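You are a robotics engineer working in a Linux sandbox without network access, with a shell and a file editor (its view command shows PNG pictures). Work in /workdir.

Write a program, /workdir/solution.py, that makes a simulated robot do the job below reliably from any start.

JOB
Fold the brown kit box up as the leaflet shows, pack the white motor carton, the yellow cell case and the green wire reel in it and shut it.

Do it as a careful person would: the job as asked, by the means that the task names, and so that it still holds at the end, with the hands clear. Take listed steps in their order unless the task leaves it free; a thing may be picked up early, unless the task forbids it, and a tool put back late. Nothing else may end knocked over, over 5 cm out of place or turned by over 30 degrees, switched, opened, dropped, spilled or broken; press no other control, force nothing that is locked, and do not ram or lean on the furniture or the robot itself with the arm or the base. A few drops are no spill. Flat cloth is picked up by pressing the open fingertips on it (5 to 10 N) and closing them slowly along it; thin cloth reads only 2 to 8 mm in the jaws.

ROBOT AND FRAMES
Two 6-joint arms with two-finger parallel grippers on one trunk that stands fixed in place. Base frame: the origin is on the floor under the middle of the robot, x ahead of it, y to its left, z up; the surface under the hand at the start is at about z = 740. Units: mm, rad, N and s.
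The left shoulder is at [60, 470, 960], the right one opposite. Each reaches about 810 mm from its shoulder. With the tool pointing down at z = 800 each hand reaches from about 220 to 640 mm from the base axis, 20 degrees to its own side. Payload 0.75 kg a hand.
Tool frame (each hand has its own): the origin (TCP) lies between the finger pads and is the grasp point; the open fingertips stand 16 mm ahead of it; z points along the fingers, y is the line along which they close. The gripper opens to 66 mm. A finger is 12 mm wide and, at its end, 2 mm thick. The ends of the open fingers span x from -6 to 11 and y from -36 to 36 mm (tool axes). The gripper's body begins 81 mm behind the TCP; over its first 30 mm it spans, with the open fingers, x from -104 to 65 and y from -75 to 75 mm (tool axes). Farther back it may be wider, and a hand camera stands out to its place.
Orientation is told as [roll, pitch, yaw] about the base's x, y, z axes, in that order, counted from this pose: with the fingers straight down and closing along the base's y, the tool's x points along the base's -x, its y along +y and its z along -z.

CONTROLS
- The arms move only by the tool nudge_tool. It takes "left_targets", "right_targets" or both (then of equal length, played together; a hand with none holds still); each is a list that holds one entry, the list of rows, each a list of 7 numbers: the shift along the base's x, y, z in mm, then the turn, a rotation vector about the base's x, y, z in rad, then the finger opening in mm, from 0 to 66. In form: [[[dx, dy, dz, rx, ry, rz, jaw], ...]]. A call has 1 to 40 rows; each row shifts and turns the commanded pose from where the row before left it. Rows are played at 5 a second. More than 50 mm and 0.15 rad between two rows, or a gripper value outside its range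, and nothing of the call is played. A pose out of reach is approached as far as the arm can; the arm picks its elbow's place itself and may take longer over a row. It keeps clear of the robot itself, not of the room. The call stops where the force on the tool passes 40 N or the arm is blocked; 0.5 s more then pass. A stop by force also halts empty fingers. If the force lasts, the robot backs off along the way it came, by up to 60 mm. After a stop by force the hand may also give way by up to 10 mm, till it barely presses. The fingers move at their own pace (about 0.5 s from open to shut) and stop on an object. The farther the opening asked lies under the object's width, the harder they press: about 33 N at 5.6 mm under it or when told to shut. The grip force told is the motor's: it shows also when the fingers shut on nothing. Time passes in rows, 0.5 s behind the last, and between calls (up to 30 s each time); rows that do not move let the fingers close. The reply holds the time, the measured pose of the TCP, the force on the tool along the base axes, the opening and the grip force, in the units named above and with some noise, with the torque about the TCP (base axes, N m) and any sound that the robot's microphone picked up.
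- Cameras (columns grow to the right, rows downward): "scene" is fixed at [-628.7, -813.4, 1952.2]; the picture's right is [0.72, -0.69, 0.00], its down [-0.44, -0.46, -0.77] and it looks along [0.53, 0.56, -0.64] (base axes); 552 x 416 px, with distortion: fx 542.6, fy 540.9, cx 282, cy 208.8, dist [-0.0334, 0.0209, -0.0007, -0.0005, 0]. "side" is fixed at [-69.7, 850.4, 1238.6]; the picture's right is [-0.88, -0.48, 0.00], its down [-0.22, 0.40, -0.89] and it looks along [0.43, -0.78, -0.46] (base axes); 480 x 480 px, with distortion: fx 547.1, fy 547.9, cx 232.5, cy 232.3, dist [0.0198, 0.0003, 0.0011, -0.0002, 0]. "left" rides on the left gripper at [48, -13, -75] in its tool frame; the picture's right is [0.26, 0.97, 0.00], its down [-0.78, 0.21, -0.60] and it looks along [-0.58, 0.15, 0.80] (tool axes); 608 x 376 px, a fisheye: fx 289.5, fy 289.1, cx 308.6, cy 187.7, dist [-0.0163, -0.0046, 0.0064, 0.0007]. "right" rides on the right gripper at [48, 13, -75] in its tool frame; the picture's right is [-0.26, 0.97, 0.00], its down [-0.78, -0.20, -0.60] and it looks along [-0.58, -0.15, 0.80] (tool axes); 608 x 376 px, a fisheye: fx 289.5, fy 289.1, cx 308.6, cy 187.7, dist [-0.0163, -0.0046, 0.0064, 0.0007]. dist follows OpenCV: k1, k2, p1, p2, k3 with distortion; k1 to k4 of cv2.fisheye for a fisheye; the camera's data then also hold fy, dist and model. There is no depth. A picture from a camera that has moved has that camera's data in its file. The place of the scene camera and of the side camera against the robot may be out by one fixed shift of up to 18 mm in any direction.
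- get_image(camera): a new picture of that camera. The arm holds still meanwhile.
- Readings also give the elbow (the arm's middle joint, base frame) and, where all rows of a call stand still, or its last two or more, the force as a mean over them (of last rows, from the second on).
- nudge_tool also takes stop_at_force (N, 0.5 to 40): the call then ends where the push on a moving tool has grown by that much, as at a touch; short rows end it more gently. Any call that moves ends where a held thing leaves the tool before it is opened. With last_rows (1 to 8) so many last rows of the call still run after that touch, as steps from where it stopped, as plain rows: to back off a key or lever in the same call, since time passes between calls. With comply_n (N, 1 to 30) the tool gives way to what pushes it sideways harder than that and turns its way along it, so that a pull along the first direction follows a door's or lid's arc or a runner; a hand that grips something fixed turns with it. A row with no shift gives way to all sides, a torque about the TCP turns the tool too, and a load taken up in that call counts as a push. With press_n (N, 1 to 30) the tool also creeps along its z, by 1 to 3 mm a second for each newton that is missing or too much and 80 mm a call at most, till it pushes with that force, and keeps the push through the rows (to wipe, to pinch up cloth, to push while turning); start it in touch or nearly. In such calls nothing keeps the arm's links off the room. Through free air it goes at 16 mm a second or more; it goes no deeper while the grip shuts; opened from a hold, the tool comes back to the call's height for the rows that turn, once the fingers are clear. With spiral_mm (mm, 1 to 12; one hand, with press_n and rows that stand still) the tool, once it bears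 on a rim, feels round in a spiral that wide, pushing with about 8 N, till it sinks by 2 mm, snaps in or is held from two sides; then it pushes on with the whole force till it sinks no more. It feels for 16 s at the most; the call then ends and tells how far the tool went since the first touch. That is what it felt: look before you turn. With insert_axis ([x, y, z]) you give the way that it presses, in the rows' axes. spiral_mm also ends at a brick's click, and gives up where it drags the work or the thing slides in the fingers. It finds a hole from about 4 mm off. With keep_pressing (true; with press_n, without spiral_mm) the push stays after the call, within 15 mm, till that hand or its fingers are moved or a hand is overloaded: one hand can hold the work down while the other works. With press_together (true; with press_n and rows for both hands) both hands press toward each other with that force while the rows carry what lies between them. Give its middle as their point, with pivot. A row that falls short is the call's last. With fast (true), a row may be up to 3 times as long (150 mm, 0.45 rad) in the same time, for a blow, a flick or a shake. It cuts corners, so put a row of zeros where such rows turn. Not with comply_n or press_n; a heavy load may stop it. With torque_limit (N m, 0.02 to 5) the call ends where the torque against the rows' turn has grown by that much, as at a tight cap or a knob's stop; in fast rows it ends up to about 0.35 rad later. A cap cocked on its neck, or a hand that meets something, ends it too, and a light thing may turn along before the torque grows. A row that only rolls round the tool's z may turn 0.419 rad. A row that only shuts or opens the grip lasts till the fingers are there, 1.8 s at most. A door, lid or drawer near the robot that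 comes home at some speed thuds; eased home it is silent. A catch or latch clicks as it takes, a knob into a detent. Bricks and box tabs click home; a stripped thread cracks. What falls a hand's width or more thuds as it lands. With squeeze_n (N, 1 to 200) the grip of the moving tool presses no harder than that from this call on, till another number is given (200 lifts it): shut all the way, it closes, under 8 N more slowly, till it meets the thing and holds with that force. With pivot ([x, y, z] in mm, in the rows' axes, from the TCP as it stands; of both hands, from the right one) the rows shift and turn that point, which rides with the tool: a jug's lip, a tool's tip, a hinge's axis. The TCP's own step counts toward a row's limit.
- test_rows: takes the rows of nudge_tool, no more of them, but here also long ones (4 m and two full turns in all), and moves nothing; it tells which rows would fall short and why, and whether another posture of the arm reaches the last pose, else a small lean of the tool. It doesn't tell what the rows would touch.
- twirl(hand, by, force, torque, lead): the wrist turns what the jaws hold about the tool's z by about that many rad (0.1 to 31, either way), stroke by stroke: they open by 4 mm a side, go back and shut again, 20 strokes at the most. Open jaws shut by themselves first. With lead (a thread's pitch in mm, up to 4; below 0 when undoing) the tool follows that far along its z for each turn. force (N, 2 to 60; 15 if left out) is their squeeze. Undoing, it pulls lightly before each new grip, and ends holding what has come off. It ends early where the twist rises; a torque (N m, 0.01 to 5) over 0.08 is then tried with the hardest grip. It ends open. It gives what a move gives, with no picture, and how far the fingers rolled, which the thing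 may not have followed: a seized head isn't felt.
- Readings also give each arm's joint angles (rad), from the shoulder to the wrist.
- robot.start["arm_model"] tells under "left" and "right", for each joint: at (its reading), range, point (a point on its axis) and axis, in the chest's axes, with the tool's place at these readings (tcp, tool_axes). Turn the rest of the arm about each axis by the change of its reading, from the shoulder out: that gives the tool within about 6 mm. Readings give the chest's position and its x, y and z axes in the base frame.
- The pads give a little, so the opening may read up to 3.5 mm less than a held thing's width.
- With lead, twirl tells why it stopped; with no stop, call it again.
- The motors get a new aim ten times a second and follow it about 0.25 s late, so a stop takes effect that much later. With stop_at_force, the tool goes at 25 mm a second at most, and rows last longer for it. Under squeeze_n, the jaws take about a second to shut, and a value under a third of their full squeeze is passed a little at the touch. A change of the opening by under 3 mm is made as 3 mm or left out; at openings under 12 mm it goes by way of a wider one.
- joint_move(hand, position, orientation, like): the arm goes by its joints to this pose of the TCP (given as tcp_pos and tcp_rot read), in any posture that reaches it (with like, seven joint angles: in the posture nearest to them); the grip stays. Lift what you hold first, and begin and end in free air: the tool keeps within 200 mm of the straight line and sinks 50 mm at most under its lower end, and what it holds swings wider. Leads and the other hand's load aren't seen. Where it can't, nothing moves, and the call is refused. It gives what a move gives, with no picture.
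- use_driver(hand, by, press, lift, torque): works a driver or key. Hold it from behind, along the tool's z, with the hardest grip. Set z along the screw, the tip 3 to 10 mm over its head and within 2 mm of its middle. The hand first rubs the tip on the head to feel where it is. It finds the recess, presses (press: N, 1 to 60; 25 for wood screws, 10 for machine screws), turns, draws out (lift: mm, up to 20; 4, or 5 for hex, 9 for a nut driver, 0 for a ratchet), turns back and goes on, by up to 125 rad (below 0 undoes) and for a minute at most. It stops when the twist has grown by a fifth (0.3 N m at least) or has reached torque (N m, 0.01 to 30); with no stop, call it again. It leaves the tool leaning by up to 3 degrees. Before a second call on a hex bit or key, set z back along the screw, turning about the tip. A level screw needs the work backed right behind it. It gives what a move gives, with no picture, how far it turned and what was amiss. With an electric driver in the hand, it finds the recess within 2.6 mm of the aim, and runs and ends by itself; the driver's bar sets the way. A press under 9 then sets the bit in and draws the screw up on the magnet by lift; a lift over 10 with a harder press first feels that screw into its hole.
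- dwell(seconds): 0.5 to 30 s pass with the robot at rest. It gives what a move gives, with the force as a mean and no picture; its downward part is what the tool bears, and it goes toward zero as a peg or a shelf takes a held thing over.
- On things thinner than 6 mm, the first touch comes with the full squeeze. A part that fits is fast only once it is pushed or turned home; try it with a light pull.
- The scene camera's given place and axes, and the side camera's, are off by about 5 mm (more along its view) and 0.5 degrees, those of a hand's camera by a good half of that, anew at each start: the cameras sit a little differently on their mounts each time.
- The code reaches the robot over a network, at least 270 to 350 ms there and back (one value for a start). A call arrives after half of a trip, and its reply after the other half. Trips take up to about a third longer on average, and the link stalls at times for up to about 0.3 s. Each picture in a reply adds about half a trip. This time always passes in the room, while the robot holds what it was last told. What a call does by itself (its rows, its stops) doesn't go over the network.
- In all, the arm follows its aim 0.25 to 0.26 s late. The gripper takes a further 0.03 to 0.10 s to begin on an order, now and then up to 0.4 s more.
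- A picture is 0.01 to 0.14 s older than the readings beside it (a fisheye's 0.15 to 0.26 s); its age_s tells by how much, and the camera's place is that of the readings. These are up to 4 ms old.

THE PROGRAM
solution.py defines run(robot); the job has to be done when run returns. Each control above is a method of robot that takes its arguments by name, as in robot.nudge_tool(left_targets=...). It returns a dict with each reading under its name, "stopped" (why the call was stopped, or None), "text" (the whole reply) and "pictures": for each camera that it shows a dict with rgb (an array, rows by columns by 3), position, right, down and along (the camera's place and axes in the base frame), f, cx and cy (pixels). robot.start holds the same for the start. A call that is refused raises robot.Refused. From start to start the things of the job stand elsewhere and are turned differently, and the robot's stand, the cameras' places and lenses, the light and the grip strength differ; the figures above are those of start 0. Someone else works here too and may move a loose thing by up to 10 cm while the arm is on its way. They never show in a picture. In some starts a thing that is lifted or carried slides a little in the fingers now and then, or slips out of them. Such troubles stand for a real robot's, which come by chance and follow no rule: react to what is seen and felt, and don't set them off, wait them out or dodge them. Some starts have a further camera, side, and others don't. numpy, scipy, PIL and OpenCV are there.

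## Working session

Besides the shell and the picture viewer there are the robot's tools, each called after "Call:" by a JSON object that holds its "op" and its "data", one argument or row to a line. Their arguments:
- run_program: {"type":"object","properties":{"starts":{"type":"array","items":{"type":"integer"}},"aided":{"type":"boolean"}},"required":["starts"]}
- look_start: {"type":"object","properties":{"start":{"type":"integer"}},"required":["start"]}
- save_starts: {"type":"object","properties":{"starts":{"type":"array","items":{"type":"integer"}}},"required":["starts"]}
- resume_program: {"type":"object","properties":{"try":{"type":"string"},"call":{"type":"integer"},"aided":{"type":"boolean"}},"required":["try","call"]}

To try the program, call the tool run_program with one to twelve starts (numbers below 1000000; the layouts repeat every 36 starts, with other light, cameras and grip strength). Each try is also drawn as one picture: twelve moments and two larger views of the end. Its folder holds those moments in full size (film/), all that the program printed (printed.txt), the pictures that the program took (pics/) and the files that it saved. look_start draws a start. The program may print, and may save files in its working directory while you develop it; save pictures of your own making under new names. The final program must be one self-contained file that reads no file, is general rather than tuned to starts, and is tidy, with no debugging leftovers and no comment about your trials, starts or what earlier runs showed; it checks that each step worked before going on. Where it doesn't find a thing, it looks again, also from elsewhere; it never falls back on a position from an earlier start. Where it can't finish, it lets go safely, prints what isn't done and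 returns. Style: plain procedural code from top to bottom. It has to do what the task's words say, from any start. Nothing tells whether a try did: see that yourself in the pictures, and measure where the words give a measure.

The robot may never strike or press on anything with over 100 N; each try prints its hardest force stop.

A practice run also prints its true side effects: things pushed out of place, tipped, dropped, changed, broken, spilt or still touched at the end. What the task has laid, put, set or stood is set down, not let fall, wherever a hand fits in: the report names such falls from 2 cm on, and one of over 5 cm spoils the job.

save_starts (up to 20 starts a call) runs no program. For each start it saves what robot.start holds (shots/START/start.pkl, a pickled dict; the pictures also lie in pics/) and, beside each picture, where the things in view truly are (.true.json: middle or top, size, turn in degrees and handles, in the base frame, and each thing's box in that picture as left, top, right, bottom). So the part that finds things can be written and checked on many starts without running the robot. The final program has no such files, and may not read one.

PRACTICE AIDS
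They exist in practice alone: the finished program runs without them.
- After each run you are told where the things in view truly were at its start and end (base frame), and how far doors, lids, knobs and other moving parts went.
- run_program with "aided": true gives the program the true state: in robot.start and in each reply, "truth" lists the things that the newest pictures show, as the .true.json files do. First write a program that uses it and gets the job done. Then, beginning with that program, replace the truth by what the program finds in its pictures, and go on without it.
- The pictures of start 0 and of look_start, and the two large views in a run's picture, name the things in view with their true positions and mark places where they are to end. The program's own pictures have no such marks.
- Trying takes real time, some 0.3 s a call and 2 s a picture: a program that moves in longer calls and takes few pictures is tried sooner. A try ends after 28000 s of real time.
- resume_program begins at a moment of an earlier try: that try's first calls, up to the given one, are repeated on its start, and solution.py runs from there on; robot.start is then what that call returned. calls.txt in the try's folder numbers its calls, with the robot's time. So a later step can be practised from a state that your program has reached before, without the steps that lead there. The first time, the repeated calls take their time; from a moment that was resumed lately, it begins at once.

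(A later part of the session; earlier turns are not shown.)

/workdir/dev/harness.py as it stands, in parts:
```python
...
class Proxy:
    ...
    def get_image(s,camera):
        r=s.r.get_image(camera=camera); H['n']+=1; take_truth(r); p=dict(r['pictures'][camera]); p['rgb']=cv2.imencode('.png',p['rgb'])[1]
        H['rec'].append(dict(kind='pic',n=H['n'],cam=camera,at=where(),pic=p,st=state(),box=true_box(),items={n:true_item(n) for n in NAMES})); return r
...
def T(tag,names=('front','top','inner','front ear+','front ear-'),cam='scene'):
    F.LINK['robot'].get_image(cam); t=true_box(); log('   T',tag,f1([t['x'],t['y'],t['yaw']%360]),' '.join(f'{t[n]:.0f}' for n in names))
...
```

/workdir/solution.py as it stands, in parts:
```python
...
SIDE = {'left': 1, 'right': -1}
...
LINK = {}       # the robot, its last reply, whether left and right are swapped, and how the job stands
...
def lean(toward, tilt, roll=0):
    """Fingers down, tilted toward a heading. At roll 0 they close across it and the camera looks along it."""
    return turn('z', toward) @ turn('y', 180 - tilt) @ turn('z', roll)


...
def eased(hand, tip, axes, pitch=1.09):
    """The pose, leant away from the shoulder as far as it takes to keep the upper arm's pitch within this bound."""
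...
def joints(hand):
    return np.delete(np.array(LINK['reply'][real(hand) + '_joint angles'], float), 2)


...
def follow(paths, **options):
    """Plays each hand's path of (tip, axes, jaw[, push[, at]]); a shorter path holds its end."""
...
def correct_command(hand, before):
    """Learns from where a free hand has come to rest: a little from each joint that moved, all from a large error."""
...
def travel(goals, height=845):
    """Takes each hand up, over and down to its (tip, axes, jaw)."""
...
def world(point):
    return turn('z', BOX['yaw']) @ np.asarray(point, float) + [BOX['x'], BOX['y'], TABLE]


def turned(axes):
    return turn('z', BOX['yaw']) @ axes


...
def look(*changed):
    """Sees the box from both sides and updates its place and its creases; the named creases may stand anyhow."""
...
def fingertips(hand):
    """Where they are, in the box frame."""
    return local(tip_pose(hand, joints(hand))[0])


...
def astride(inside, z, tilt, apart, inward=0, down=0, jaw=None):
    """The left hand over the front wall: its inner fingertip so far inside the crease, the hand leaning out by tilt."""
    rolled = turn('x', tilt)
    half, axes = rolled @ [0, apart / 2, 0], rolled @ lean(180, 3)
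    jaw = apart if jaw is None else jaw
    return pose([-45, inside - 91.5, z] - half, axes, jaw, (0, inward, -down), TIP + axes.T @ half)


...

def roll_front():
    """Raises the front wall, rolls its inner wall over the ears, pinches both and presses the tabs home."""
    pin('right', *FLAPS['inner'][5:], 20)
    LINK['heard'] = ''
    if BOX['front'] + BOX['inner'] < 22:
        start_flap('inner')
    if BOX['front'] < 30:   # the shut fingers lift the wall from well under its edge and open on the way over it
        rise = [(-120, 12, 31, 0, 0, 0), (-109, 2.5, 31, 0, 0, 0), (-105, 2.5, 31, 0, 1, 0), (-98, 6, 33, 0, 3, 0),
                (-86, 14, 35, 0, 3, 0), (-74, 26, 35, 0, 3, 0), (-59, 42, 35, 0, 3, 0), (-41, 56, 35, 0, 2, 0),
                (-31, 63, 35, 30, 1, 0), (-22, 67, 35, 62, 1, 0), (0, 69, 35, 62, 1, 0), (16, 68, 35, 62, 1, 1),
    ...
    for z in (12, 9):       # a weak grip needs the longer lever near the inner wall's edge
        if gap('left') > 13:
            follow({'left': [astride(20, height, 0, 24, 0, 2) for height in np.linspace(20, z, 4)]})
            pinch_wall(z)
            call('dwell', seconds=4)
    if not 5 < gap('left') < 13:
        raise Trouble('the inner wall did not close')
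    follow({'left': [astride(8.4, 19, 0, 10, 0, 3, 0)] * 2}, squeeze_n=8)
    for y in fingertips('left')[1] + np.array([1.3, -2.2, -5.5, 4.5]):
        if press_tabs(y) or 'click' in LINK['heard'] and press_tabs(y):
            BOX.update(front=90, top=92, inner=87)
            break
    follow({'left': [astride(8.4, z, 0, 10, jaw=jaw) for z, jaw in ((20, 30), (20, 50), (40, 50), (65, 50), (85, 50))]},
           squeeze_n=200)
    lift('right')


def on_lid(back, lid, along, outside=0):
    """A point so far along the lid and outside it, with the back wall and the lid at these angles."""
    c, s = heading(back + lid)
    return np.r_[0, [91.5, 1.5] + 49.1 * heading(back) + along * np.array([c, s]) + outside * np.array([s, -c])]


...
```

```bash
cd /workdir; ls runs | tail -30; python dev/tabs.py '160_start148' '160_start140' | cut -c1-220; sed -n 1020,1042p solution.py; sed -n 186,270p solution.py
```

```text
154_start118
155_start118
156_start118
157_start118
158_start126
158_start127
158_start128
158_start129
158_start130
158_start131
158_start132
158_start133
158_start134
158_start135
158_start136
158_start137
159_start138
159_start139
159_start140
159_start141
159_start142
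159_start143
159_start144
159_start145
159_start146
159_start147
159_start148
159_start149
160_start140
160_start148
== 160_start148
  ly -89.7 ry-ly +0.8 g 8.6 z/F: 53.1/17 51.7/26 51.4/32 51.7/36 52.0/36 51.7/22 | lz 19 17 17 17 16 17
  ly -89.4 ry-ly -3.8 g 8.5 z/F: 51.5/14 50.0/26 50.3/32 49.9/30 50.5/33 49.9/20 | lz 18 17 16 16 16 16
  ly -94.5 ry-ly -3.8 g 8.5 z/F: 50.8/17 50.7/29 50.0/30 50.7/36 50.0/39 50.8/21 | lz 8 8 8 8 8 15
  ly -92.4 ry-ly +5.1 g 9.4 z/F: 52.4/15 51.3/26 50.0/32 51.3/36 50.0/36 51.6/21 | lz 12 10 10 8 8 13
   LOOK front=49/52 top=63/40 inner=54/79 err [-2.5 -2.9 -0.6]
  ly -91.6 ry-ly +2.8 g 8.6 z/F: 52.7/17 52.5/28 52.2/32 51.3/35 54.1/1STOP | lz 17 16 16 15 15
  ly -88.3 ry-ly -5.9 g 8.4 z/F: 51.3/16 49.7/29 51.3/31 49.8/36 50.6/38 51.5/19 | lz 16 16 16 16 14 18
  ly -91.7 ry-ly -6.0 g 8.4 z/F: 51.7/17 51.4/24 50.7/29 50.4/35 51.7/4STOP | lz 14 13 13 13 13
  ly -91.0 ry-ly +2.0 g 9.6 z/F: 53.0/16 50.6/27 50.5/31 50.5/32 50.5/32 50.7/18 | lz 12 4 4 4 4 14
   LOOK front=47/52 top=-28/39 inner=34/79 err [-2.1 -2.5 -0.7]
  ly -90.6 ry-ly +1.7 g 8.6 z/F: 53.3/18 52.4/24 52.2/32 51.5/37 52.0/36 52.1/22 | lz 18 17 17 16 16 17
  ly -91.4 ry-ly -0.4 g 8.5 z/F: 52.9/17 52.0/25 52.7/31 50.7/33 51.4/34 52.0/22 | lz 18 17 17 16 16 16
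  ly -89.8 ry-ly -4.7 g 8.5 z/F: 50.1/15 49.7/25 50.2/31 50.2/34 50.2/35 50.6/19 | lz 17 17 16 16 16 18
  ly -91.4 ry-ly +3.3 g 9.4 z/F: 51.3/16 50.5/25 50.4/32 49.4/30 50.9/35 51.2/19 | lz 12 11 10 10 10 15
   LOOK front=50/52 top=45/35 inner=68/79 err [-2.6 -3.1 -0.6]
  ly -90.5 ry-ly +0.7 g 8.6 z/F: 52.3/17 51.3/26 50.8/32 51.5/33 51.1/37 51.4/21 | lz 17 14 13 14 13 20
  ly -91.1 ry-ly -4.8 g 8.5 z/F: 51.4/15 50.7/25 49.9/31 50.2/36 50.7/33 50.5/17 | lz 14 13 14 13 13 15
  ly -93.4 ry-ly -4.6 g 8.6 z/F: 52.1/17 50.5/24 51.3/32 50.4/37 50.4/4STOP | lz 11 8 8 8 8
  ly -95.8 ry-ly +7.6 g 9.6 z/F: 51.1/16 51.1/26 50.5/28 50.6/33 50.3/38 50.1/20 | lz 7 6 7 6 6 11
   LOOK front=51/52 top=41/32 inner=69/79 err [-2.4 -3.1 -0.6]
  ly -87.7 ry-ly +1.1 g 8.6 z/F: 52.9/18 52.4/24 50.9/31 51.5/34 51.1/32 51.5/22 | lz 22 21 21 21 21 25
  ly -90.7 ry-ly +1.8 g 8.6 z/F: 51.6/19 52.5/26 51.8/32 51.1/33 51.2/38 52.6/21 | lz 15 14 13 13 13 14
  ly -89.2 ry-ly -3.4 g 8.8 z/F: 52.9/18 50.4/24 51.0/31 51.1/37 52.0/2STOP | lz 14 12 11 11 11
  ly -91.9 ry-ly +8.8 g 9.8 z/F: 51.8/15 48.0/22 48.1/26 47.0/29 48.0/37 73.2/-4 | lz 10 6 6 6 6 28
   LOOK front=49/52 top=65/40 inner=53/79 err [-2.2 -3.3 -0.7]
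  ly -89.6 ry-ly +4.0 g 8.6 z/F: 53.1/16 51.8/25 51.4/30 51.5/35 53.4/0STOP | lz 19 18 18 17 17
  ly -90.1 ry-ly -1.0 g 8.5 z/F: 53.5/18 52.3/24 51.6/31 51.1/35 51.4/38 50.7/24 | lz 18 17 16 16 16 21
  ly -91.8 ry-ly -1.1 g 8.5 z/F: 52.8/16 51.9/27 51.7/32 50.4/37 51.9/34 51.6/21 | lz 20 19 18 18 18 20
  ly -90.0 ry-ly +7.2 g 8.5 z/F: 51.0/18 38.4/22 38.3/21 | lz 21 18 21
   LOOK front=49/52 top=63/41 inner=55/79 err [-2.6 -3.2 -0.6]
== 160_start140
  ly -89.0 ry-ly +2.7 g 8.6 z/F: 54.0/17 43.7/24 44.4/23 | lz 21 13 17
  ly -90.6 ry-ly +0.5 g 9.0 z/F: 54.3/17 54.9/26 53.9/30 53.8/38 57.0/0STOP | lz 16 16 15 15 15
  ly -90.1 ry-ly -4.5 g 8.6 z/F: 55.1/19 54.2/28 53.1/31 53.1/37 53.8/6STOP | lz 15 13 14 14 14
  ly -88.1 ry-ly +4.8 g 8.6 z/F: 53.1/19 52.5/29 53.3/30 52.6/37 54.1/4STOP | lz 16 15 15 16 16
   LOOK front=50/52 top=58/41 inner=61/78 err [-1.1 -0.9 -0.1]
  ly -90.2 ry-ly +3.1 g 8.6 z/F: 54.7/18 52.8/30 52.9/31 53.2/37 56.4/-1STOP | lz 17 12 10 10 10
  ly -89.2 ry-ly -4.1 g 8.8 z/F: 54.6/19 54.1/27 53.9/31 53.5/36 55.0/5STOP | lz 14 10 9 8 8
  ly -89.6 ry-ly -6.9 g 8.6 z/F: 52.1/16 52.0/26 52.0/31 50.7/34 51.1/35 52.1/20 | lz 16 15 15 14 14 17
  ly -90.9 ry-ly +2.3 g 9.0 z/F: 52.3/17 51.9/23 52.1/32 52.4/36 52.2/38 51.3/20 | lz 10 7 7 7 6 18
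   LOOK front=48/52 top=63/40 inner=56/78 err [-0.5 -0.7 -0.2]
  ly -88.7 ry-ly +1.0 g 8.6 z/F: 54.4/18 54.0/27 53.0/34 53.2/35 56.1/0STOP | lz 17 17 16 16 16
  ly -88.9 ry-ly -2.1 g 8.8 z/F: 54.0/16 52.9/28 53.3/32 53.5/37 52.6/38 82.9/-2 | lz 16 14 13 13 13 38
  ly -88.4 ry-ly -6.7 g 8.4 z/F: 51.6/15 52.0/26 52.0/30 51.5/32 52.3/37 51.9/19 | lz 17 16 16 16 16 20
  ly -89.4 ry-ly +3.0 g 9.6 z/F: 53.3/19 51.8/26 52.6/32 52.6/35 51.7/34 52.8/23 | lz 17 13 12 12 12 20
   LOOK front=51/52 top=46/39 inner=71/78 err [-0.9 -1.2 -0.2]
  ly -89.6 ry-ly +0.5 g 8.6 z/F: 54.7/18 54.0/28 53.1/32 53.3/36 56.2/0STOP | lz 16 15 13 13 13
  ly -87.7 ry-ly -5.6 g 8.4 z/F: 53.8/16 53.0/26 52.3/31 52.7/34 52.6/38 52.5/22 | lz 15 14 14 14 14 16
  ly -93.1 ry-ly -5.1 g 8.8 z/F: 52.6/17 52.7/28 53.3/36 52.0/35 52.9/38 79.8/-2 | lz 9 8 8 7 7 28
  ly -90.1 ry-ly +1.9 g 9.6 z/F: 55.8/15 54.7/22 54.6/30 54.7/32 53.0/34 51.9/17 | lz 21 15 13 12 10 26
   LOOK front=49/52 top=61/39 inner=56/78 err [-0.7 -1.3 -0.2]
  ly -88.7 ry-ly +0.7 g 8.2 z/F: 53.6/17 53.4/26 53.0/27 52.6/33 52.1/33 52.2/20 | lz 17 16 15 15 15 19
  ly -87.3 ry-ly -2.2 g 9.2 z/F: 51.8/17 52.0/25 51.3/32 51.2/34 52.4/2STOP | lz 22 14 14 13 12
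  ly -88.4 ry-ly -5.9 g 8.8 z/F: 52.5/17 51.1/26 51.2/32 50.9/37 51.4/36 79.8/-2 | lz 18 18 18 17 17 40
  ly -87.2 ry-ly +4.5 g 9.4 z/F: 51.4/16 49.5/25 49.4/31 49.1/35 49.0/35 50.1/20 | lz 22 16 14 14 14 18
   LOOK front=91/89 top=94/93 inner=84/86 err [-0.9 -1.3 -0.1]
        raise Trouble(f'the {name} panel is not between the fingers')
    follow({hand: [at(angle, 0) for angle in np.r_[np.linspace(first, peak, 24)[1:], peak]]})
    call('dwell', seconds=2)
    BOX[name] = 88
    follow({hand: [at(angle, 0) for angle in np.linspace(peak, 88, 9)[1:]]
            + [at(88, 24, z) for z in (30, 30, 45, 65, 90)]})
    lift(OTHER[hand])


def astride(inside, z, tilt, apart, inward=0, down=0, jaw=None):
    """The left hand over the front wall: its inner fingertip so far inside the crease, the hand leaning out by tilt."""
    rolled = turn('x', tilt)
    half, axes = rolled @ [0, apart / 2, 0], rolled @ lean(180, 3)
    jaw = apart if jaw is None else jaw
    return pose([-45, inside - 91.5, z] - half, axes, jaw, (0, inward, -down), TIP + axes.T @ half)


def pinch_wall(z):
    """Closes the left fingers on the front wall and its inner wall at this height."""
    closing = (18, 19), (15, 16), (12, 13), *[(8.4, 10)] * 4
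    follow({'left': [astride(inside, z, 0, apart, 0, 3, 0) for inside, apart in closing]})


def take_over(mirror):
    """Starts afresh. With mirror -1 the program works in the room's mirror image, with the hands swapped."""
    LINK['mirror'] = mirror
    for hand in SIDE:
        ARM[hand] = {'calibration': np.zeros(12), 'way': np.zeros(6), 'jaw': 66, 'brightest': -9, 'load': None}
        reset_command(hand)


def command_row(hand, tip, axes, jaw, push=(0, 0, 0), at=TIP):
    """A row that brings the fingertips truly there and pushes so at a point of the tool, for all the arm's give."""
    arm, push = ARM[hand], np.array(push, float)
    offsets = arm['calibration'][:6]
    q = inverse(hand, tip - axes @ TIP, axes, arm['q'] + offsets)
    if q is None or (q - offsets < JOINT_LOW).any() or (q - offsets > JOINT_HIGH).any():
        raise Trouble(f'the {real(hand)} hand cannot reach the place')
    step = q - offsets - arm['q'] + 0.25 * joint_torques(hand, q, push - arm['push'], at) / STIFFNESS
    moved = np.clip(np.abs(step) / 0.0015, 0, 1)
    way = (1 - moved) * arm['way'] + moved * np.sign(step)
    arm.update(q=q - offsets, way=way, push=push, jaw=jaw, last=(tip, axes, jaw, push, at))
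    own = weight(hand, q)
    band = DEAD_BAND + LOADED_BAND * np.abs(own - joint_torques(hand, q, push, at))
    if push[2] < -7:    # a firm press has to outweigh the shoulder's friction while that joint lifts
        push = push + [0, 0, 800 * min(0, way[1]) * STIFFNESS[1] * band[1] / np.hypot(*(tip - shoulder(hand))[:2])]
    lead = band * way + joint_torques(hand, q, push, at) / STIFFNESS - SAG * own
    (old_tcp, old_axes), (tcp, tool) = arm['command'], forward(hand, arm['q'] + lead)
    shift, spin = tcp - old_tcp, rotvec(tool @ old_axes.T)
    shift, spin = unit(shift) * min(np.linalg.norm(shift), 49), unit(spin) * min(np.linalg.norm(spin), 0.148)
    arm['command'] = old_tcp + shift, rotation(spin) @ old_axes
    m = LINK['mirror']
    return np.r_[shift * [1, m, 1], spin * [m, 1, m], jaw].tolist()


def has_eased_off():
    """Whether a hand that should press hard hardly presses: overloaded between two calls, the robot lets up untold."""
    return any(ARM[hand]['push'][2] < -18 and LINK['reply'][real(hand) + '_force'][2] < 6 for hand in SIDE)


def follow(paths, **options):
    """Plays each hand's path of (tip, axes, jaw[, push[, at]]); a shorter path holds its end."""
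    count = max(len(path) for path in paths.values())
    paths = {hand: (path + path[-1:] * count)[:count] for hand, path in paths.items()}
    for start in range(0, count, 40):
        kept = {hand: dict(ARM[hand]) for hand in paths}
        try:
            rows = {real(hand) + '_targets': [[command_row(hand, *pose) for pose in path[start:start + 40]]]
                    for hand, path in paths.items()}
            if 'would fall short' in call('test_rows', **rows)['text']:
                raise Trouble('a pose is out of reach')
            reply = call('nudge_tool', **rows, **options)
        except (Trouble, LINK['robot'].Refused) as why:
            ARM.update(kept)
            raise Trouble(str(why)) from None
        stop = (reply['stopped'] or 'out of reach' in reply['text'] and 'a pose was out of reach'
                or has_eased_off() and 'the robot has eased off')
        if stop:
            for hand in SIDE:
                reset_command(hand)
            if 'left the tool' not in stop:
                raise Trouble(stop)
            played = start + int(stop.split('row ')[1].split()[0])
            return follow({hand: paths[hand][min(played, count - 1):] if hand in paths else [ARM[hand]['last']]
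                           for hand in SIDE}, **options)


def straight(start, end, jaw, twist=0.1):
    """A straight path between two poses."""
    shift, spin = end[0] - start[0], rotvec(end[1] @ start[1].T)
    count = int(max(np.linalg.norm(shift) / 35, np.linalg.norm(spin) / twist)) + 1
    return [(start[0] + shift * k, rotation(spin * k) @ start[1], jaw) for k in np.arange(1, count + 1) / count]


def swing(hand, start, end, jaw):
    """A free path whose turn follows the joints, so that the wrist never wraps round."""
    first = inverse(hand, start[0] - start[1] @ TIP, start[1], ARM[hand]['q'])
    last = inverse(hand, end[0] - end[1] @ TIP, end[1])
    if first is None or last is None:
        raise Trouble(f'the {real(hand)} hand cannot reach the place')
    poses = [forward(hand, first + (last - first) * k)[1] for k in np.linspace(0, 1, 9)]
    spin = sum(np.linalg.norm(rotvec(a @ b.T)) for a, b in zip(poses, poses[1:]))
    count = int(max(np.linalg.norm(end[0] - start[0]) / 35, spin / 0.11)) + 1
    return [(start[0] + (end[0] - start[0]) * k, forward(hand, first + (last - first) * k)[1], jaw)
            for k in np.arange(1, count + 1) / count]


def correct_command(hand, before):
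```

```bash
cd /workdir; cat dev/mkres.sh; cat dev/l.sh; grep -n "LOOK" runs/160_start148/log.txt | cut -c1-200 | head -20; grep -n "LOOK" runs/160_start140/log.txt | cut -c1-200 | head -20; cat dev/wrapper.py | head -120
```

```text
# sh dev/mkres.sh RUN CALL names 'code'
cat > /workdir/solution.py <<F
import sys; sys.path.insert(0,'/workdir/dev')
import harness
harness.angles=lambda b,t=None:' '.join(f"{n}={b[n]:.0f}"+(f"/{t[n]:.0f}" if t else '') for n in '$3'.split(','))
def run(robot): harness.go(robot,'',('$1',$2),lambda: harness.ex('''
$4
'''))
F
# log of a run without free moves: sh dev/l.sh RUN|- [regex] [lo hi]
python - "$@" <<'P'
import sys,glob,re
d=sorted(glob.glob('/workdir/runs/*'))[-1] if sys.argv[1]=='-' else glob.glob("/workdir/runs/*"+sys.argv[1].replace("/","_start")+("" if "/" in sys.argv[1] else "_*"))[0]
pat=sys.argv[2] if len(sys.argv)>2 else '.'; lo=int(sys.argv[3]) if len(sys.argv)>3 else 0; hi=int(sys.argv[4]) if len(sys.argv)>4 else 99999; print('==',d[14:])
for l in open(d+'/log.txt'):
    w=l.split()
    if not w or not re.search(pat,l) or (w[0].isdigit() and (not lo<=int(w[0])<=hi or (w[1]=='go' and 'go' not in pat and 'stopped' not in l and 'REFUSED' not in l))): continue
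    print(re.sub(r'\.0\b','',l.rstrip()).replace('the force on the tool passed its limit','force')[:int(__import__("os").environ.get("W",230))])
P
39:86 LOOK () [450.0 219.7 175.8] err [-1.9 -2.6 -0.4] 
49:105 LOOK () [450.0 219.7 175.8] err [-2.1 -2.6 -0.4] 
55:117 LOOK () [420.9 83.7 178.8] err [-2.9 -2.5 -0.4] 
61:129 LOOK () [415.2 67.4 180.1] err [-3.0 -2.7 -0.3] 
77:163 LOOK ('side+', 'front ear+', 'back ear+') [420.8 66.6 182.3] err [-2.8 -2.5 -0.4] side+=90/90 fear+=-38/-39 bear+=-39/-39
93:197 LOOK ('side-', 'front ear-', 'back ear-') [420.9 68.2 182.7] err [-3.0 -2.8 -0.4] side+=90/83 fear+=-38/-39 bear+=-39/-39 side-=93/92 fear-=-40/-39 bear-=-39/0?
99:209 LOOK () [436.8 45.6 181.8] err [-3.3 -2.5 -0.3] side+=90/83? fear+=-38/-39 bear+=-39/-39 side-=93/92? fear-=-40/-39 bear-=-39/0?
109:232 LOOK ('front ear+',) [437.0 46.3 182.0] err [-2.8 -3.0 -0.6] side+=90/90 fear+=88/88 bear+=-39/-39 side-=93/92? fear-=-40/-39 bear-=-39/0?
119:255 LOOK ('front ear-',) [438.8 46.2 181.5] err [-2.2 -2.9 -0.6] side+=90/90 fear+=88/88 bear+=-39/-39 side-=93/92? fear-=89/88 bear-=-39/0?
129:278 LOOK ('back ear+',) [439.9 45.8 181.9] err [-2.3 -2.7 -0.6] side+=90/90 fear+=88/88 bear+=88/88 side-=93/92? fear-=89/88 bear-=-39/0?
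139:301 LOOK ('back ear-',) [441.9 46.6 182.5] err [-2.6 -3.0 -0.6] side+=90/90 fear+=88/88 bear+=88/88 side-=93/92? fear-=89/88 bear-=88/0?
191:406 LOOK ('front',) [451.9 55.8 187.0] err [-2.5 -2.9 -0.6] front=49/52 top=63/40 inner=54/79 side+=90/92 fear+=88/88 bear+=88/87 side-=93/92? fear-=89/88 bear-=88/88?
197:418 LOOK () [440.4 47.4 182.6] err [-1.8 -2.1 -0.7] front=49/52 top=63/40 inner=54/79 side+=90/92? fear+=88/88 bear+=88/87 side-=93/92? fear-=89/88 bear-=88/88?
240:506 LOOK ('front',) [467.1 50.8 195.9] err [-2.1 -2.5 -0.7] front=47/52 top=-28/39 inner=34/79 side+=90/92 fear+=88/89 bear+=88/87 side-=93/92 fear-=89/89 bear-=88/88?
246:518 LOOK () [439.0 41.2 188.4] err [-1.7 -0.8 -0.7] front=47/51 top=-28/39 inner=34/79 side+=90/92? fear+=88/88 bear+=88/87 side-=93/92? fear-=89/88 bear-=88/88?
252:530 LOOK () [434.8 42.3 186.0] err [-1.8 -0.6 -0.8] front=47/51 top=-28/39 inner=34/79 side+=90/92? fear+=88/88 bear+=88/87 side-=93/92? fear-=89/88 bear-=88/88?
258:542 LOOK () [438.0 44.5 182.9] err [-1.7 -0.8 -0.8] front=47/51 top=-28/39 inner=34/79 side+=90/92? fear+=88/88 bear+=88/87 side-=93/92? fear-=89/88 bear-=88/88?
264:554 LOOK () [433.0 42.6 181.8] err [-1.8 -0.6 -0.7] front=47/51 top=-28/39 inner=34/79 side+=90/92? fear+=88/88 bear+=88/87 side-=93/92? fear-=89/88 bear-=88/88?
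309:646 LOOK ('front',) [445.4 50.4 187.2] err [-2.6 -3.1 -0.6] front=50/52 top=45/35 inner=68/79 side+=90/92 fear+=88/88 bear+=88/87 side-=93/92? fear-=89/88 bear-=88/88?
315:658 LOOK () [434.5 46.2 183.9] err [-2.0 -2.2 -0.7] front=50/52 top=45/35 inner=68/79 side+=90/92? fear+=88/88 bear+=88/87 side-=93/92? fear-=89/88 bear-=88/88?
40:89 LOOK () [325.7 73.5 191.5] err [-1.8 -0.7 0.0] 
46:101 LOOK () [398.3 64.9 184.7] err [-1.7 -0.8 -0.0] 
52:113 LOOK () [404.4 64.5 182.5] err [-1.5 -0.7 0.0] 
68:147 LOOK ('side+', 'front ear+', 'back ear+') [411.0 61.9 184.2] err [-1.4 -0.7 -0.1] side+=94/92 fear+=-39/-38 bear+=-39/-38
74:159 LOOK () [412.0 64.7 182.0] err [-1.2 -0.5 0.1] side+=94/92 fear+=-39/-38 bear+=-39/-38
90:193 LOOK ('side-', 'front ear-', 'back ear-') [409.9 65.6 182.9] err [-1.2 -1.0 -0.2] side+=94/83 fear+=-39/-38 bear+=-39/-38 side-=93/92 fear-=-39/-40 bear-=-39/0?
96:205 LOOK () [431.8 44.6 181.6] err [-1.5 -0.2 0.0] side+=94/83? fear+=-39/-38 bear+=-39/-38 side-=93/92? fear-=-39/-40 bear-=-39/0?
106:228 LOOK ('front ear+',) [430.0 45.4 182.0] err [-0.9 -0.7 -0.2] side+=94/90 fear+=90/88 bear+=-39/-38 side-=93/92? fear-=-39/-40 bear-=-39/0?
116:251 LOOK ('front ear-',) [432.0 45.4 181.5] err [-1.0 -0.7 -0.1] side+=94/90 fear+=90/88 bear+=-39/-38 side-=93/92? fear-=89/88 bear-=-39/0?
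126:274 LOOK ('back ear+',) [431.6 44.5 181.4] err [-0.7 -0.4 -0.1] side+=94/90 fear+=90/88 bear+=89/88 side-=93/92? fear-=89/88 bear-=-39/0?
136:297 LOOK ('back ear-',) [431.7 44.4 181.5] err [-1.2 -0.8 -0.1] side+=94/90 fear+=90/88 bear+=89/88 side-=93/92? fear-=89/88 bear-=87/0?
182:390 LOOK ('front',) [436.8 45.3 182.3] err [-1.1 -0.9 -0.1] front=50/52 top=58/41 inner=61/78 side+=94/92 fear+=90/88 bear+=89/88 side-=93/92? fear-=89/88 bear-=87/88?
188:402 LOOK () [434.6 44.2 181.7] err [-1.3 -1.1 -0.1] front=50/52 top=58/41 inner=61/78 side+=94/92? fear+=90/88 bear+=89/88 side-=93/92? fear-=89/88 bear-=87/88?
231:490 LOOK ('front',) [435.1 22.2 195.9] err [-0.5 -0.7 -0.2] front=48/52 top=63/40 inner=56/78 side+=94/92 fear+=90/88 bear+=89/87 side-=93/92? fear-=89/89 bear-=87/88?
237:502 LOOK () [435.0 41.2 187.2] err [-1.1 -1.0 -0.1] front=48/51 top=63/40 inner=56/78 side+=94/92? fear+=90/88 bear+=89/87 side-=93/92? fear-=89/88 bear-=87/88?
243:514 LOOK () [435.7 44.4 184.6] err [-1.1 -0.8 -0.2] front=48/51 top=63/40 inner=56/78 side+=94/92? fear+=90/88 bear+=89/87 side-=93/92? fear-=89/88 bear-=87/88?
249:526 LOOK () [432.8 41.6 183.1] err [-1.2 -0.6 -0.1] front=48/51 top=63/40 inner=56/78 side+=94/92? fear+=90/88 bear+=89/87 side-=93/92? fear-=89/88 bear-=87/88?
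255:538 LOOK () [435.9 43.7 181.3] err [-1.5 -0.8 -0.1] front=48/51 top=63/40 inner=56/78 side+=94/92? fear+=90/88 bear+=89/87 side-=93/92? fear-=89/88 bear-=87/88?
298:626 LOOK ('front',) [429.3 30.2 194.6] err [-0.9 -1.2 -0.2] front=51/52 top=46/39 inner=71/78 side+=94/92 fear+=90/88 bear+=89/87 side-=93/92? fear-=89/88 bear-=87/88?
304:638 LOOK () [435.9 41.4 187.0] err [-1.0 -1.0 -0.2] front=51/51 top=46/39 inner=71/78 side+=94/92? fear+=90/88 bear+=89/87 side-=93/92? fear-=89/88 bear-=87/88?
import sys; sys.path.insert(0,'/workdir/dev')
import harness
def run(robot): harness.go(robot,'')
```

```bash
cd /workdir; sed -n 1,36p solution.py; sed -n 316,346p solution.py; ls dev | tr '\n' ' '
```

```text
"""Fold the kit box, pack the motor carton, the cell case and the wire reel in it, and shut it.

Lengths are in mm, forces in N and the box's angles in degrees. The box frame has its origin under the middle of the
box's bottom, +Y toward the lid and z up from the table. The hand cameras do all the looking.
"""
from itertools import product

import cv2
import numpy as np
from scipy.ndimage import binary_fill_holes
from scipy.optimize import least_squares
from scipy.spatial.transform import Rotation

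TABLE = 740.0
SIDE = {'left': 1, 'right': -1}
OTHER = {'left': 'right', 'right': 'left'}
TIP = np.array([3.0, 0.0, 16.0])                        # midway between the fingertips, in the tool frame
JOINT_LOW = np.array([-3.04, -1.80, 0.05, -3.04, -1.82, -3.04])
JOINT_HIGH = np.array([3.02, 1.19, 3.07, 3.02, 2.16, 3.02])
STIFFNESS = np.array([130, 200, 600, 36, 100, 25.0])    # N m for each rad
SAG = np.array([0, 3, 1.55, 12.8, 8.1, 60]) / 1000      # rad for each N m of the arm's weight
DEAD_BAND = np.array([2.4, 7.6, 6.3, 1.75, 3.7, 3.4]) / 1000    # rad by which friction lets a joint trail its command
LOADED_BAND = np.array([0, 1.48, 0.17, 0, 0, 0]) / 1000         # and so much more for each N m that it bears

LINK = {}       # the robot, its last reply, whether left and right are swapped, and how the job stands
ARM = {}        # for each hand: its commanded pose, its aim and its calibration
BOX = {}        # the box's place (x, y, yaw) and the angle of each crease
ITEM = {}       # for each item on the table: x, y, yaw


class Trouble(Exception):
    """A step did not work."""


# ---------------------------------------------------------------- geometry and kinematics

# ---------------------------------------------------------------- the box as a model of hinged panels

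def cut_blank():
    """For each panel: parent, hinge point, hinge axis, outline, and its edges (o free, h hinge, c cut, - unused)."""
    panels = {
        'base': (None, None, None, [(86.5, -91.5), (86.5, 91.5), (-86.5, 91.5), (-86.5, -91.5)], '----'),
        'front': ('base', (0, -91.5), (-1, 0), [(87.5, -91.5), (-87.5, -91.5), (-87.5, -140.5), (87.5, -140.5)],
                  'hc-c'),
        'top': ('front', (0, -140.5), (-1, 0), [(83, -140.5), (-83, -140.5), (-83, -147.4), (83, -147.4)], '----'),
        'inner': ('top', (0, -147.4), (-1, 0),
                  [(83, -147.4), (-83, -147.4), (-80, -193), (-64, -193), (-63, -196), (-31, -196), (-30, -193),
                   (30, -193), (31, -196), (63, -196), (64, -193), (80, -193)], '-oo-o-o-o-oo'),
        'back': ('base', (0, 91.5), (1, 0), [(-87.5, 91.5), (87.5, 91.5), (87.5, 140.6), (-87.5, 140.6)], 'hc-c'),
        'lid': ('back', (0, 140.6), (1, 0), [(-82, 140.2), (82, 140.2), (82, 313.5), (-82, 313.5)], 'h---'),
        'flap': ('lid', (0, 313.5), (1, 0), [(-76, 313.5), (76, 313.5), (66, 353.7), (-66, 353.7)], 'hooo')}
    for s, end in ((1, '+'), (-1, '-')):
        for name, parent, point, axis, outline, edges in (
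                ('side', 'base', (86.5, 0), (0, -1), [(86.5, 88), (86.5, -88), (135.5, -88), (135.5, 88)], 'h-o-'),
                ('front ear', 'side' + end, (0, -88), (-1, 0),
                 [(133.5, -87.3), (89.5, -87.3), (89.5, -147.5), (122.5, -147.5), (133.5, -127)], 'hcooo'),
                ('back ear', 'side' + end, (0, 88), (1, 0),
                 [(89.5, 88), (134, 88), (134, 126), (122.5, 144.5), (89.5, 144.5)], 'hoooc'),
                ('wing', 'lid', (82, 0), (0, -1),
                 [(82, 304), (82, 147), (95, 151), (110.5, 167.5), (122.5, 190), (122.5, 293)], 'h-oooo')):
            outline = [(s * x, y) for x, y in outline]
            if s < 0:
                outline, edges = outline[1::-1] + outline[:1:-1], edges[0] + edges[:0:-1]
            panels[name + end] = (parent, (s * point[0], point[1]), (axis[0], s * axis[1]), outline, edges)
    return panels


N __pycache__ ang.sh base.py boxm.py cache.py cal2.py cal3.py cal4.py cal5.py cam.py coll.py crop.py ctl.py dry.py dry2.py dry3.py e.py e1.py e2.py ed.py ev.py ev.sh evb.py fing.py fk1.py fk2.py fk3.py fl_eval.py flaplook.py flapres.py flapscore.py flatfit.py fpred.py fr.py harness.py it.py it2.py l.sh l2.sh l3.sh layouts.py lb.py lb2.py lb3.py lg.py ll.sh looks.py mk_flaps.py mkres.sh mock.py off.py ov.py p6_old.txt pins2.py pins3.py pinsearch.py prim.py prim_055.py prim_old.py reach.py resid.py resume_wrapper_445.py rf.py rob.py s.sh sf.py sf2.py sheet.py sight.pkl solution_resume_backup.py src_141 src_cand149 src_cand158 src_ctx12 src_ctx13 src_ctx14 src_ctx15 src_ctx16 src_ctx17 src_ctx18 src_ctx19 src_ctx22 src_ctx24 src_good121 t.py tabs.py trim.py trim2.py trim3.py trim4.py trim5.py trim6.py wrapper.py ws.py x1.py x13.py x20.py x23.py 
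```

```bash
cd /workdir; cat dev/harness.py
```

```text
"""dev wrapper round the final program: logging, truth, resume. MODE: 'truth' replaces what look() finds."""
import sys,pickle,glob,copy,time,traceback; sys.path.insert(0,'/workdir/dev')
import numpy as np, cv2, off, boxm
F=off.load(); H=dict(n=0,rec=[],true=None,items={},pics=0); T0=time.time()
NAMES={'wire reel':'green wire reel','motor carton':'white motor carton','cell case':'yellow cell case'}
OLD={n:n.replace('front ear','fear').replace('back ear','bear') for n in list(F.PANELS)[1:]}
def log(*a):
    with open('log.txt','a') as f: print(*a,file=f)
def f1(v,n=1): return '['+' '.join(f'{a:.{n}f}' for a in v)+']'
def state(): return copy.deepcopy(dict(ARM={h:{k:v for k,v in a.items() if k!='brightest'} for h,a in F.ARM.items()},BOX=F.BOX,ITEM=F.ITEM,mirror=F.LINK['mirror'],true=H['true'],items=H['items'],off=H.get('off'),seen=F.LINK.get('seen')))
def true_box():
    b=H['true']; m=F.LINK['mirror']
    if not b: return None
    sw=lambda n:n if m>0 or n[-1] not in'+-' else n[:-1]+('-' if n[-1]=='+' else '+')
    return dict(x=b['x'],y=b['y']*m,yaw=np.degrees(b['yaw']) if m>0 else 180-np.degrees(b['yaw']),**{n:np.degrees(b.get(OLD[sw(n)],0)) for n in OLD})
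def true_item(n):
    t=H['items'].get(n); m=F.LINK['mirror']; return t and np.array([t['centre'][0],t['centre'][1]*m,t['yaw']*m,t['centre'][2],t['tilt']])
def fresh(n): return OLD[n if F.LINK['mirror']>0 or n[-1] not in'+-' else n[:-1]+('-' if n[-1]=='+' else '+')] in H['fresh']
def take_truth(r):
    if 'truth' in r:
        T={t['name']:t for t in r['truth']}; H['true']=boxm.box_from_truth(T,H['true']); H['T']=T; H.setdefault('fresh',set()).update(k for k,v in boxm.TN.items() if 'brown kit box '+v in T)
        H['items'].update({n:T[m] for n,m in NAMES.items() if m in T})
def where():
    f=[x for x in traceback.extract_stack() if x.filename.endswith('final.py') and x.name not in('call','follow','travel','lift','work','take_picture','both_pictures','<lambda>','<listcomp>','both')]
    return (f[-1].name+':'+str(f[-1].lineno)) if f else '-'
class Proxy:
    def __init__(s,robot): s.r=robot; s.start=robot.start; s.Refused=robot.Refused
    def nudge_tool(s,**kw):
        k=H.get('split'); keys=[a for a in kw if a.endswith('_targets')]; n=len(kw[keys[0]][0])
        if not k or any(x.name in('travel','pin','lift') for x in traceback.extract_stack()[-5:]): return s.one(**kw)
        text=''
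        for i in range(0,n,k):
            r=s.one(**{**kw,**{a:[kw[a][0][i:i+k]] for a in keys}}); text+=r['text']; s.get_image(H.get('cam','scene')); t=true_box(); log('      row',min(i+k,n),f1([t['x'],t['y'],t['yaw']%360]),angles(t))
            if r['stopped']: break
        return {**r,'text':text}
    def one(s,**kw):
        try: r=s.r.nudge_tool(**kw)
        except s.Refused as e: H['n']+=1; log(H['n'],where(),'REFUSED',str(e)[:200]); raise
        H['n']+=1; F.LINK['reply']=r; out=[]; tb=true_box() if 0 else F.BOX; B=F.turn('z',tb.get('yaw',0))
        for h in F.SIDE:
            if F.real(h)+'_targets' in kw:
                p,R=F.tip_pose(h,F.joints(h)); a,Ra=F.aim(h); f=np.array(r[F.real(h)+'_force'])*[1,F.LINK['mirror'],1]
                out.append(f"{h[0]} {f1(F.local(p) if F.BOX else p)} d{f1((p-a)@B)} r{f1(np.degrees(F.rotvec(R@Ra.T))@B)} F{f1(f@B,0)} g{F.gap(h)}")
        extra=[l for l in r['text'].split('\n') if l and not l.startswith(('t:','left_','right_','chest','left joints','right joints','stop'))]
        free=any(x.name=='travel' for x in traceback.extract_stack()[-6:])
        log(H['n'],('go ' if free else '')+where(),' | '.join(out),(r['stopped'] or '')[:90],extra or '')
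        H['rec'].append(dict(kind='move',n=H['n'],free=free,at=where(),r={k:v for k,v in r.items() if k not in('pictures','truth')},hands=[h for h in F.SIDE if F.real(h)+'_targets' in kw],st=state())); return r
    def test_rows(s,**kw):
        r=s.r.test_rows(**kw); H['n']+=1
        if r.get('heard'): log(H['n'],'HEARD in test',r['heard'])
        if 'fall short' in r['text']: log(H['n'],where(),'TEST',r['text'][:300])
        elif not H.get('shown'): H['shown']=1; log('test says',r['text'][:300])
        return r
    def dwell(s,**kw): H['n']+=1; return s.r.dwell(**kw)
    def get_image(s,camera):
        r=s.r.get_image(camera=camera); H['n']+=1; take_truth(r); p=dict(r['pictures'][camera]); p['rgb']=cv2.imencode('.png',p['rgb'])[1]
        H['rec'].append(dict(kind='pic',n=H['n'],cam=camera,at=where(),pic=p,st=state(),box=true_box(),items={n:true_item(n) for n in NAMES})); return r
def angles(b,t=None): return ' '.join(f"{OLD[n]}={b[n]:.0f}"+(f"/{t[n]:.0f}"+'?'*(not fresh(n)) if t else '') for n in OLD if abs(b[n])>3 or t and abs(t[n])>3)
def checkpoint():
    H['rec'].append(dict(kind='mark',n=H['n'],st=state(),bright={h:F.ARM[h]['brightest'] for h in F.SIDE} if not any(x['kind']=='mark' for x in H['rec']) else None,r={k:v for k,v in F.LINK['reply'].items() if k not in('pictures','truth')}))
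def install(mode):
    look0,cal0,solve0,find0=F.look,F.calibrate,F.solve_calibration,F.find_item
    def look(*c):
        before=dict(F.BOX); seen=dict(F.LINK['seen']); H['fresh']=set(); v=look0(*c); t=true_box(); b=F.BOX
        H['rec'].append(dict(kind='look',n=H['n'],before=before,after=dict(b),changed=c,true=t,fresh=[n for n in OLD if fresh(n)],seen=seen))
        if t:
            log(H['n'],'LOOK',c,f1([t['x'],t['y'],t['yaw']%360]),'err',f1([b['x']-t['x'],b['y']-t['y'],F.wrapped(b['yaw']-t['yaw'])]),angles(b,t))
            if 'truth' in mode:
                o=H.get('off',np.zeros(2)); e=np.array([b['x']-t['x'],b['y']-t['y']])-o; b.update({n:t[n] for n in OLD if fresh(n)})
                if np.abs(e).max()>5 or abs(F.wrapped(b['yaw']-t['yaw']))>2: log('   LOOK pose replaced'); b.update(x=t['x']+o[0],y=t['y']+o[1],yaw=t['yaw'])
                F.LINK['seen']=dict(b)
        else: log(H['n'],'LOOK',c,f1([b['x'],b['y'],b['yaw']%360]),angles(b))
        checkpoint(); return v
    def solve(views):
        r=solve0(views); t=true_box(); b=F.BOX
        log(H['n'],'CAL',len(views),' '.join(f'{h[0]}{m:.1f}' for h,m in r),'err',t and f1([b['x']-t['x'],b['y']-t['y'],F.wrapped(b['yaw']-t['yaw'])]))
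        if t: H['off']=np.array([b['x']-t['x'],b['y']-t['y']])
        for h in F.SIDE: c=F.ARM[h]['calibration']; log('   ',h,f1(c[:6]*1000),f1(c[6:9]),f1(c[9:]*1000))
        return r
    def find(view,name,*a):
        p,s=find0(view,name,*a); t=true_item(name)
        if a: log(H['n'],'ITEM',name,f1(p),f'{s:.2f}','true',t is not None and f1(t))
        return p,s
    def glance(h):
        b0=dict(F.BOX)
        try: glance0(h)
        finally:
            t=true_box(); b=F.BOX; o=H.get('off',np.zeros(2))
            log(H['n'],'GLANCE',h,'moved',f1([b[k]-b0[k] for k in('x','y','yaw')]),'err',t and f1([b['x']-t['x']-o[0],b['y']-t['y']-o[1],F.wrapped(b['yaw']-t['yaw'])]))
    glance0=F.glance; F.glance=glance
    F.look,F.solve_calibration,F.find_item=look,solve,find
def go(robot,mode='',run=None,then=None):
    """run: folder number to resume from (at the robot's current call); then: what to do instead of F.run"""
    install(mode); P=Proxy(robot); take_truth(robot.start)
    try:
        if robot.start['t']>0 and run:
            rec=pickle.load(open(glob.glob(f"/workdir/runs/{run[0]}_start{__import__(chr(111)+chr(115)).getcwd().split(chr(116))[-1]}/rec.pkl")[0],'rb')); marks=[x for x in rec if x['kind']=='mark']; x=[x for x in marks if x['n']==run[1]][-1]; st=x['st']
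            F.LINK.update(robot=P,reply=x['r'],heard='',packed=False,pressed=False,lever=1,mirror=st['mirror']); F.ARM.update(st['ARM']); F.BOX.update(st['BOX']); F.ITEM.update(st['ITEM']); H.update(n=run[1],true=st['true'],items=st['items'],off=st['off']); F.LINK['seen']=st['seen']
            for h in F.SIDE: F.ARM[h]['brightest']=marks[0]['bright'][h]
            checkpoint(); then()
        elif then: F.LINK.update(robot=P,reply=robot.start,heard='',packed=False,pressed=False,lever=1); F.take_over(1); then()
        else: F.run(P)
    except F.Trouble as e: log('TROUBLE',e); print('trouble',e)
    except Exception: log(traceback.format_exc()); raise
    finally: log('wall',round(time.time()-T0),'t',F.LINK['reply']['t']); pickle.dump(H['rec'],open('rec.pkl','wb'))
def T(tag,names=('front','top','inner','front ear+','front ear-'),cam='scene'):
    F.LINK['robot'].get_image(cam); t=true_box(); log('   T',tag,f1([t['x'],t['y'],t['yaw']%360]),' '.join(f'{t[n]:.0f}' for n in names))
def ex(code): F.__dict__.update(T=T,H=H,log=log,checkpoint=checkpoint,f1=f1,true_box=true_box); exec(compile(code,'final.py','exec'),F.__dict__)
```

```bash
cd /workdir; cat > /tmp/x1.py <<'E'
def press_tabs(y):
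    def ridge(z, force=0):
        return world([66, y, z]) + 2 * np.sign(axes[2, 1]) * axes[:, 1], axes, 0, (0, 0, -force)
    axes, home = eased('right', world([66, y, 52]), turned(lean(225, 32, -90)), 1.0)[1], False
    T('pinched')
    travel({'right': ridge(72)}, 812)
    follow({'right': [ridge(*key) for key in ((66,), (62,), (58,), (56, 4), (55, 8), (54, 12), (53, 16))],
            'left': [astride(8.4, 19, 0, 10, 0, 3, 0)]}, squeeze_n=8)
    top = fingertips('right')[2]
    T('16')
    try:
        for force in (24, 28, 31, 33):
            if 'click' not in LINK['heard'] and fingertips('right')[2] > 46:
                follow({'right': [ridge(52, force - less) for less in (3, 1, 0)],
                        'left': [astride(8.4, 17, 0, 10, 0, 10, 0)]})
                if force in (28, 33): T(str(force)); LINK['robot'].get_image('left'); LINK['robot'].get_image('right')
        entered = 'click' in LINK['heard'] or 46 < fingertips('right')[2] < top - 2.8
        follow({'left': [astride(8.4, 17, 0, 10, 0, 0, jaw) for jaw in (0, 12, 12, 15, 15)], 'right': [ridge(52, 24)]})
        T('let go')
        if entered:
            follow({'right': [ridge(51, force) for force in (23, 26, 28, 28, 28)]})
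            home = True
    except Trouble as why:
        print(f'pressing the tabs home: {why}')
    follow({'right': [ridge(*key) for key in ((53, 12), (55, 4), (60,), (68,), (78,))],
            'left': [astride(8.4, 19, 0, 10, jaw=15)]})
    for hand in SIDE:
        correct_command(hand, joints(hand))
    return home
E
python - <<'E'
s=open('/workdir/good_158.py').read()
a=s.index('def roll_front'); b=s.index('def on_lid')
r=s[a:b].replace('[1.3, -2.2, -5.5, 4.5]','[1.3, 4.5, 7, 3]')
r=r.replace('"""Raises the front wall, rolls its inner wall over the ears, pinches both and presses the tabs home."""','')
open('/tmp/x2.py','w').write(open('/tmp/x1.py').read()+'\n'+r+"\nroll_front(); look('front')\n")
E
sh dev/mkres.sh 160 301 front,top,inner "exec(open('/tmp/x2.py').read())"; cat solution.py; sed -n 139,165p runs/160_start148/log.txt | cut -c1-220
```

```text
import sys; sys.path.insert(0,'/workdir/dev')
import harness
harness.angles=lambda b,t=None:' '.join(f"{n}={b[n]:.0f}"+(f"/{t[n]:.0f}" if t else '') for n in 'front,top,inner'.split(','))
def run(robot): harness.go(robot,'',('160',301),lambda: harness.ex('''
exec(open('/tmp/x2.py').read())
'''))
301 LOOK ('back ear-',) [441.9 46.6 182.5] err [-2.6 -3.0 -0.6] side+=90/90 fear+=88/88 bear+=88/88 side-=93/92? fear-=89/88 bear-=88/0?
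303 go pin:927 r [0.6 25.5 25.4] d[0.6 0.5 0.4] r[-0.0 0.2 -0.2] F[9 7 3] g0.0  
305 pin:928 r [2.2 26.3 1.9] d[2.2 1.3 -1.1] r[0.3 0.4 0.6] F[3 1 22] g0.0  
307 go start_flap:945 l [0.5 -163.2 109.4] d[0.5 -1.2 1.0] r[0.2 0.1 -0.1] F[6 -5 0] g61.9  
308 GLANCE left moved [-0.5 0.1 0.0] err [-0.8 0.6 -0.5]
310 go start_flap:947 l [-1.9 -171.0 29.9] d[-1.9 0.0 1.4] r[0.3 0.1 0.1] F[-2 1 4] g61.9  
312 start_flap:948 l [1.4 -161.8 2.6] d[1.4 0.2 -0.9] r[0.2 -0.6 0.4] F[2 -12 10] g64.3  
314 start_flap:953 l [1.5 -159.6 17.5] d[1.5 -3.3 -3.9] r[0.5 -0.6 1.0] F[5 -20 15] g51.4  
316 start_flap:959 l [-1.3 -172.4 29.9] d[-1.3 -0.9 -1.8] r[0.1 0.1 0.1] F[-8 6 -4] g65.8  
318 go roll_front:1088 l [-44.1 -210.6 12.6] d[0.9 0.9 0.6] r[0.1 -0.3 0.0] F[7 -2 4] g0.0  
320 roll_front:1090 l [-45.0 -76.3 38.2] d[-0.0 -0.6 -2.8] r[0.1 0.1 -0.3] F[8 -6 4] g42.5  
322 roll_front:1090 l [-44.6 -77.0 24.0] d[0.4 5.4 2.8] r[0.7 0.4 -0.1] F[1 -1 3] g22.6 stopped in row 11 (left hand): the held thing left the tool; the commanded pose is now the 
324 roll_front:1090 l [-47.2 -80.9 22.9] d[-2.2 1.6 1.7] r[0.4 0.5 -0.4] F[1 2 9] g19.0 | r [-2.9 27.3 1.5] d[-2.4 2.2 -1.5] r[1.1 0.8 1.0] F[14 16 26] g0.0  
326 pinch_wall:1040 l [-44.2 -85.9 19.8] d[0.8 2.2 -0.2] r[0.1 -0.2 -0.4] F[1 1 -6] g13.9  
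328 roll_front:1092 r [0.4 24.1 77.4] d[1.0 -1.1 -0.6] r[-0.5 0.1 -0.0] F[-3 -3 -4] g0.0  
330 roll_front:1100 l [-46.9 -89.1 19.1] d[-1.9 -1.0 0.1] r[0.1 0.1 -0.3] F[-1 0 10] g9.4  
332 go press_tabs:1049 r [66.6 -88.1 70.8] d[1.8 0.9 -2.3] r[-0.1 0.0 0.2] F[6 12 2] g0.0  
334 press_tabs:1050 l [-46.9 -89.7 18.8] d[-1.9 -1.6 -0.2] r[0.1 0.0 -0.2] F[-1 1 7] g8.6 | r [65.7 -88.9 53.1] d[0.9 0.1 -0.9] r[-0.1 -0.7 -0.5] F[1 0 17] g0.0  
336 press_tabs:1056 l [-46.9 -90.8 16.7] d[-1.9 -2.7 -0.3] r[-0.1 0.1 -0.3] F[-1 1 12] g8.9 | r [66.3 -89.6 51.7] d[1.5 -0.6 -1.3] r[-0.0 -1.0 -0.5] F[4 7 26] g0.0  
338 press_tabs:1056 l [-46.8 -90.6 16.7] d[-1.8 -2.5 -0.3] r[-0.2 0.2 -0.4] F[-1 0 11] g8.9 | r [65.6 -88.9 51.4] d[0.8 0.1 -1.6] r[0.1 -1.2 -0.6] F[-0 -0 32] g0.0  
340 press_tabs:1056 l [-46.8 -90.6 16.7] d[-1.8 -2.5 -0.3] r[-0.2 0.2 -0.4] F[-0 -0 12] g8.9 | r [65.6 -89.5 51.7] d[0.8 -0.5 -1.4] r[-0.1 -1.1 -0.6] F[-2 -2 36] g0.0  
342 press_tabs:1056 l [-46.6 -90.8 16.2] d[-1.6 -2.7 -0.8] r[-0.2 0.2 -0.4] F[-0 1 12] g8.9 | r [66.0 -89.7 52.0] d[1.2 -0.7 -1.0] r[-0.1 -1.3 -0.5] F[7 15 36] g0.0  
344 press_tabs:1059 l [-46.9 -90.2 16.7] d[-1.9 -2.1 -0.3] r[0.0 0.2 -0.2] F[1 0 -4] g15.5 | r [65.6 -89.5 51.7] d[0.8 -0.5 -1.4] r[-0.1 -1.1 -0.6] F[0 -1 22] g0.0  
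346 press_tabs:1065 l [-48.4 -90.0 20.7] d[-3.4 -1.9 1.7] r[-0.2 0.3 -0.3] F[-1 1 -0] g19.0 | r [64.1 -91.9 83.1] d[-0.7 -2.9 4.0] r[-0.4 0.3 0.0] F[-2 -5 -4] g0.0  
348 go press_tabs:1049 r [64.3 -94.2 71.0] d[-0.5 -1.7 -2.1] r[-0.3 0.1 -0.0] F[-2 -3 3] g0.0  
350 press_tabs:1050 l [-48.2 -89.4 18.1] d[-3.2 -1.3 -0.9] r[-0.0 0.4 0.3] F[3 -5 9] g8.5 | r [66.6 -93.2 51.5] d[1.8 -0.7 -2.6] r[0.2 -0.7 0.1] F[-0 0 14] g0.0  
352 press_tabs:1056 l [-48.8 -88.8 17.3] d[-3.8 -0.7 0.3] r[0.2 0.6 0.3] F[0 -3 15] g8.6 | r [67.0 -93.0 50.0] d[2.2 -0.5 -3.0] r[0.3 -0.8 0.0] F[-0 1 26] g0.0  
```

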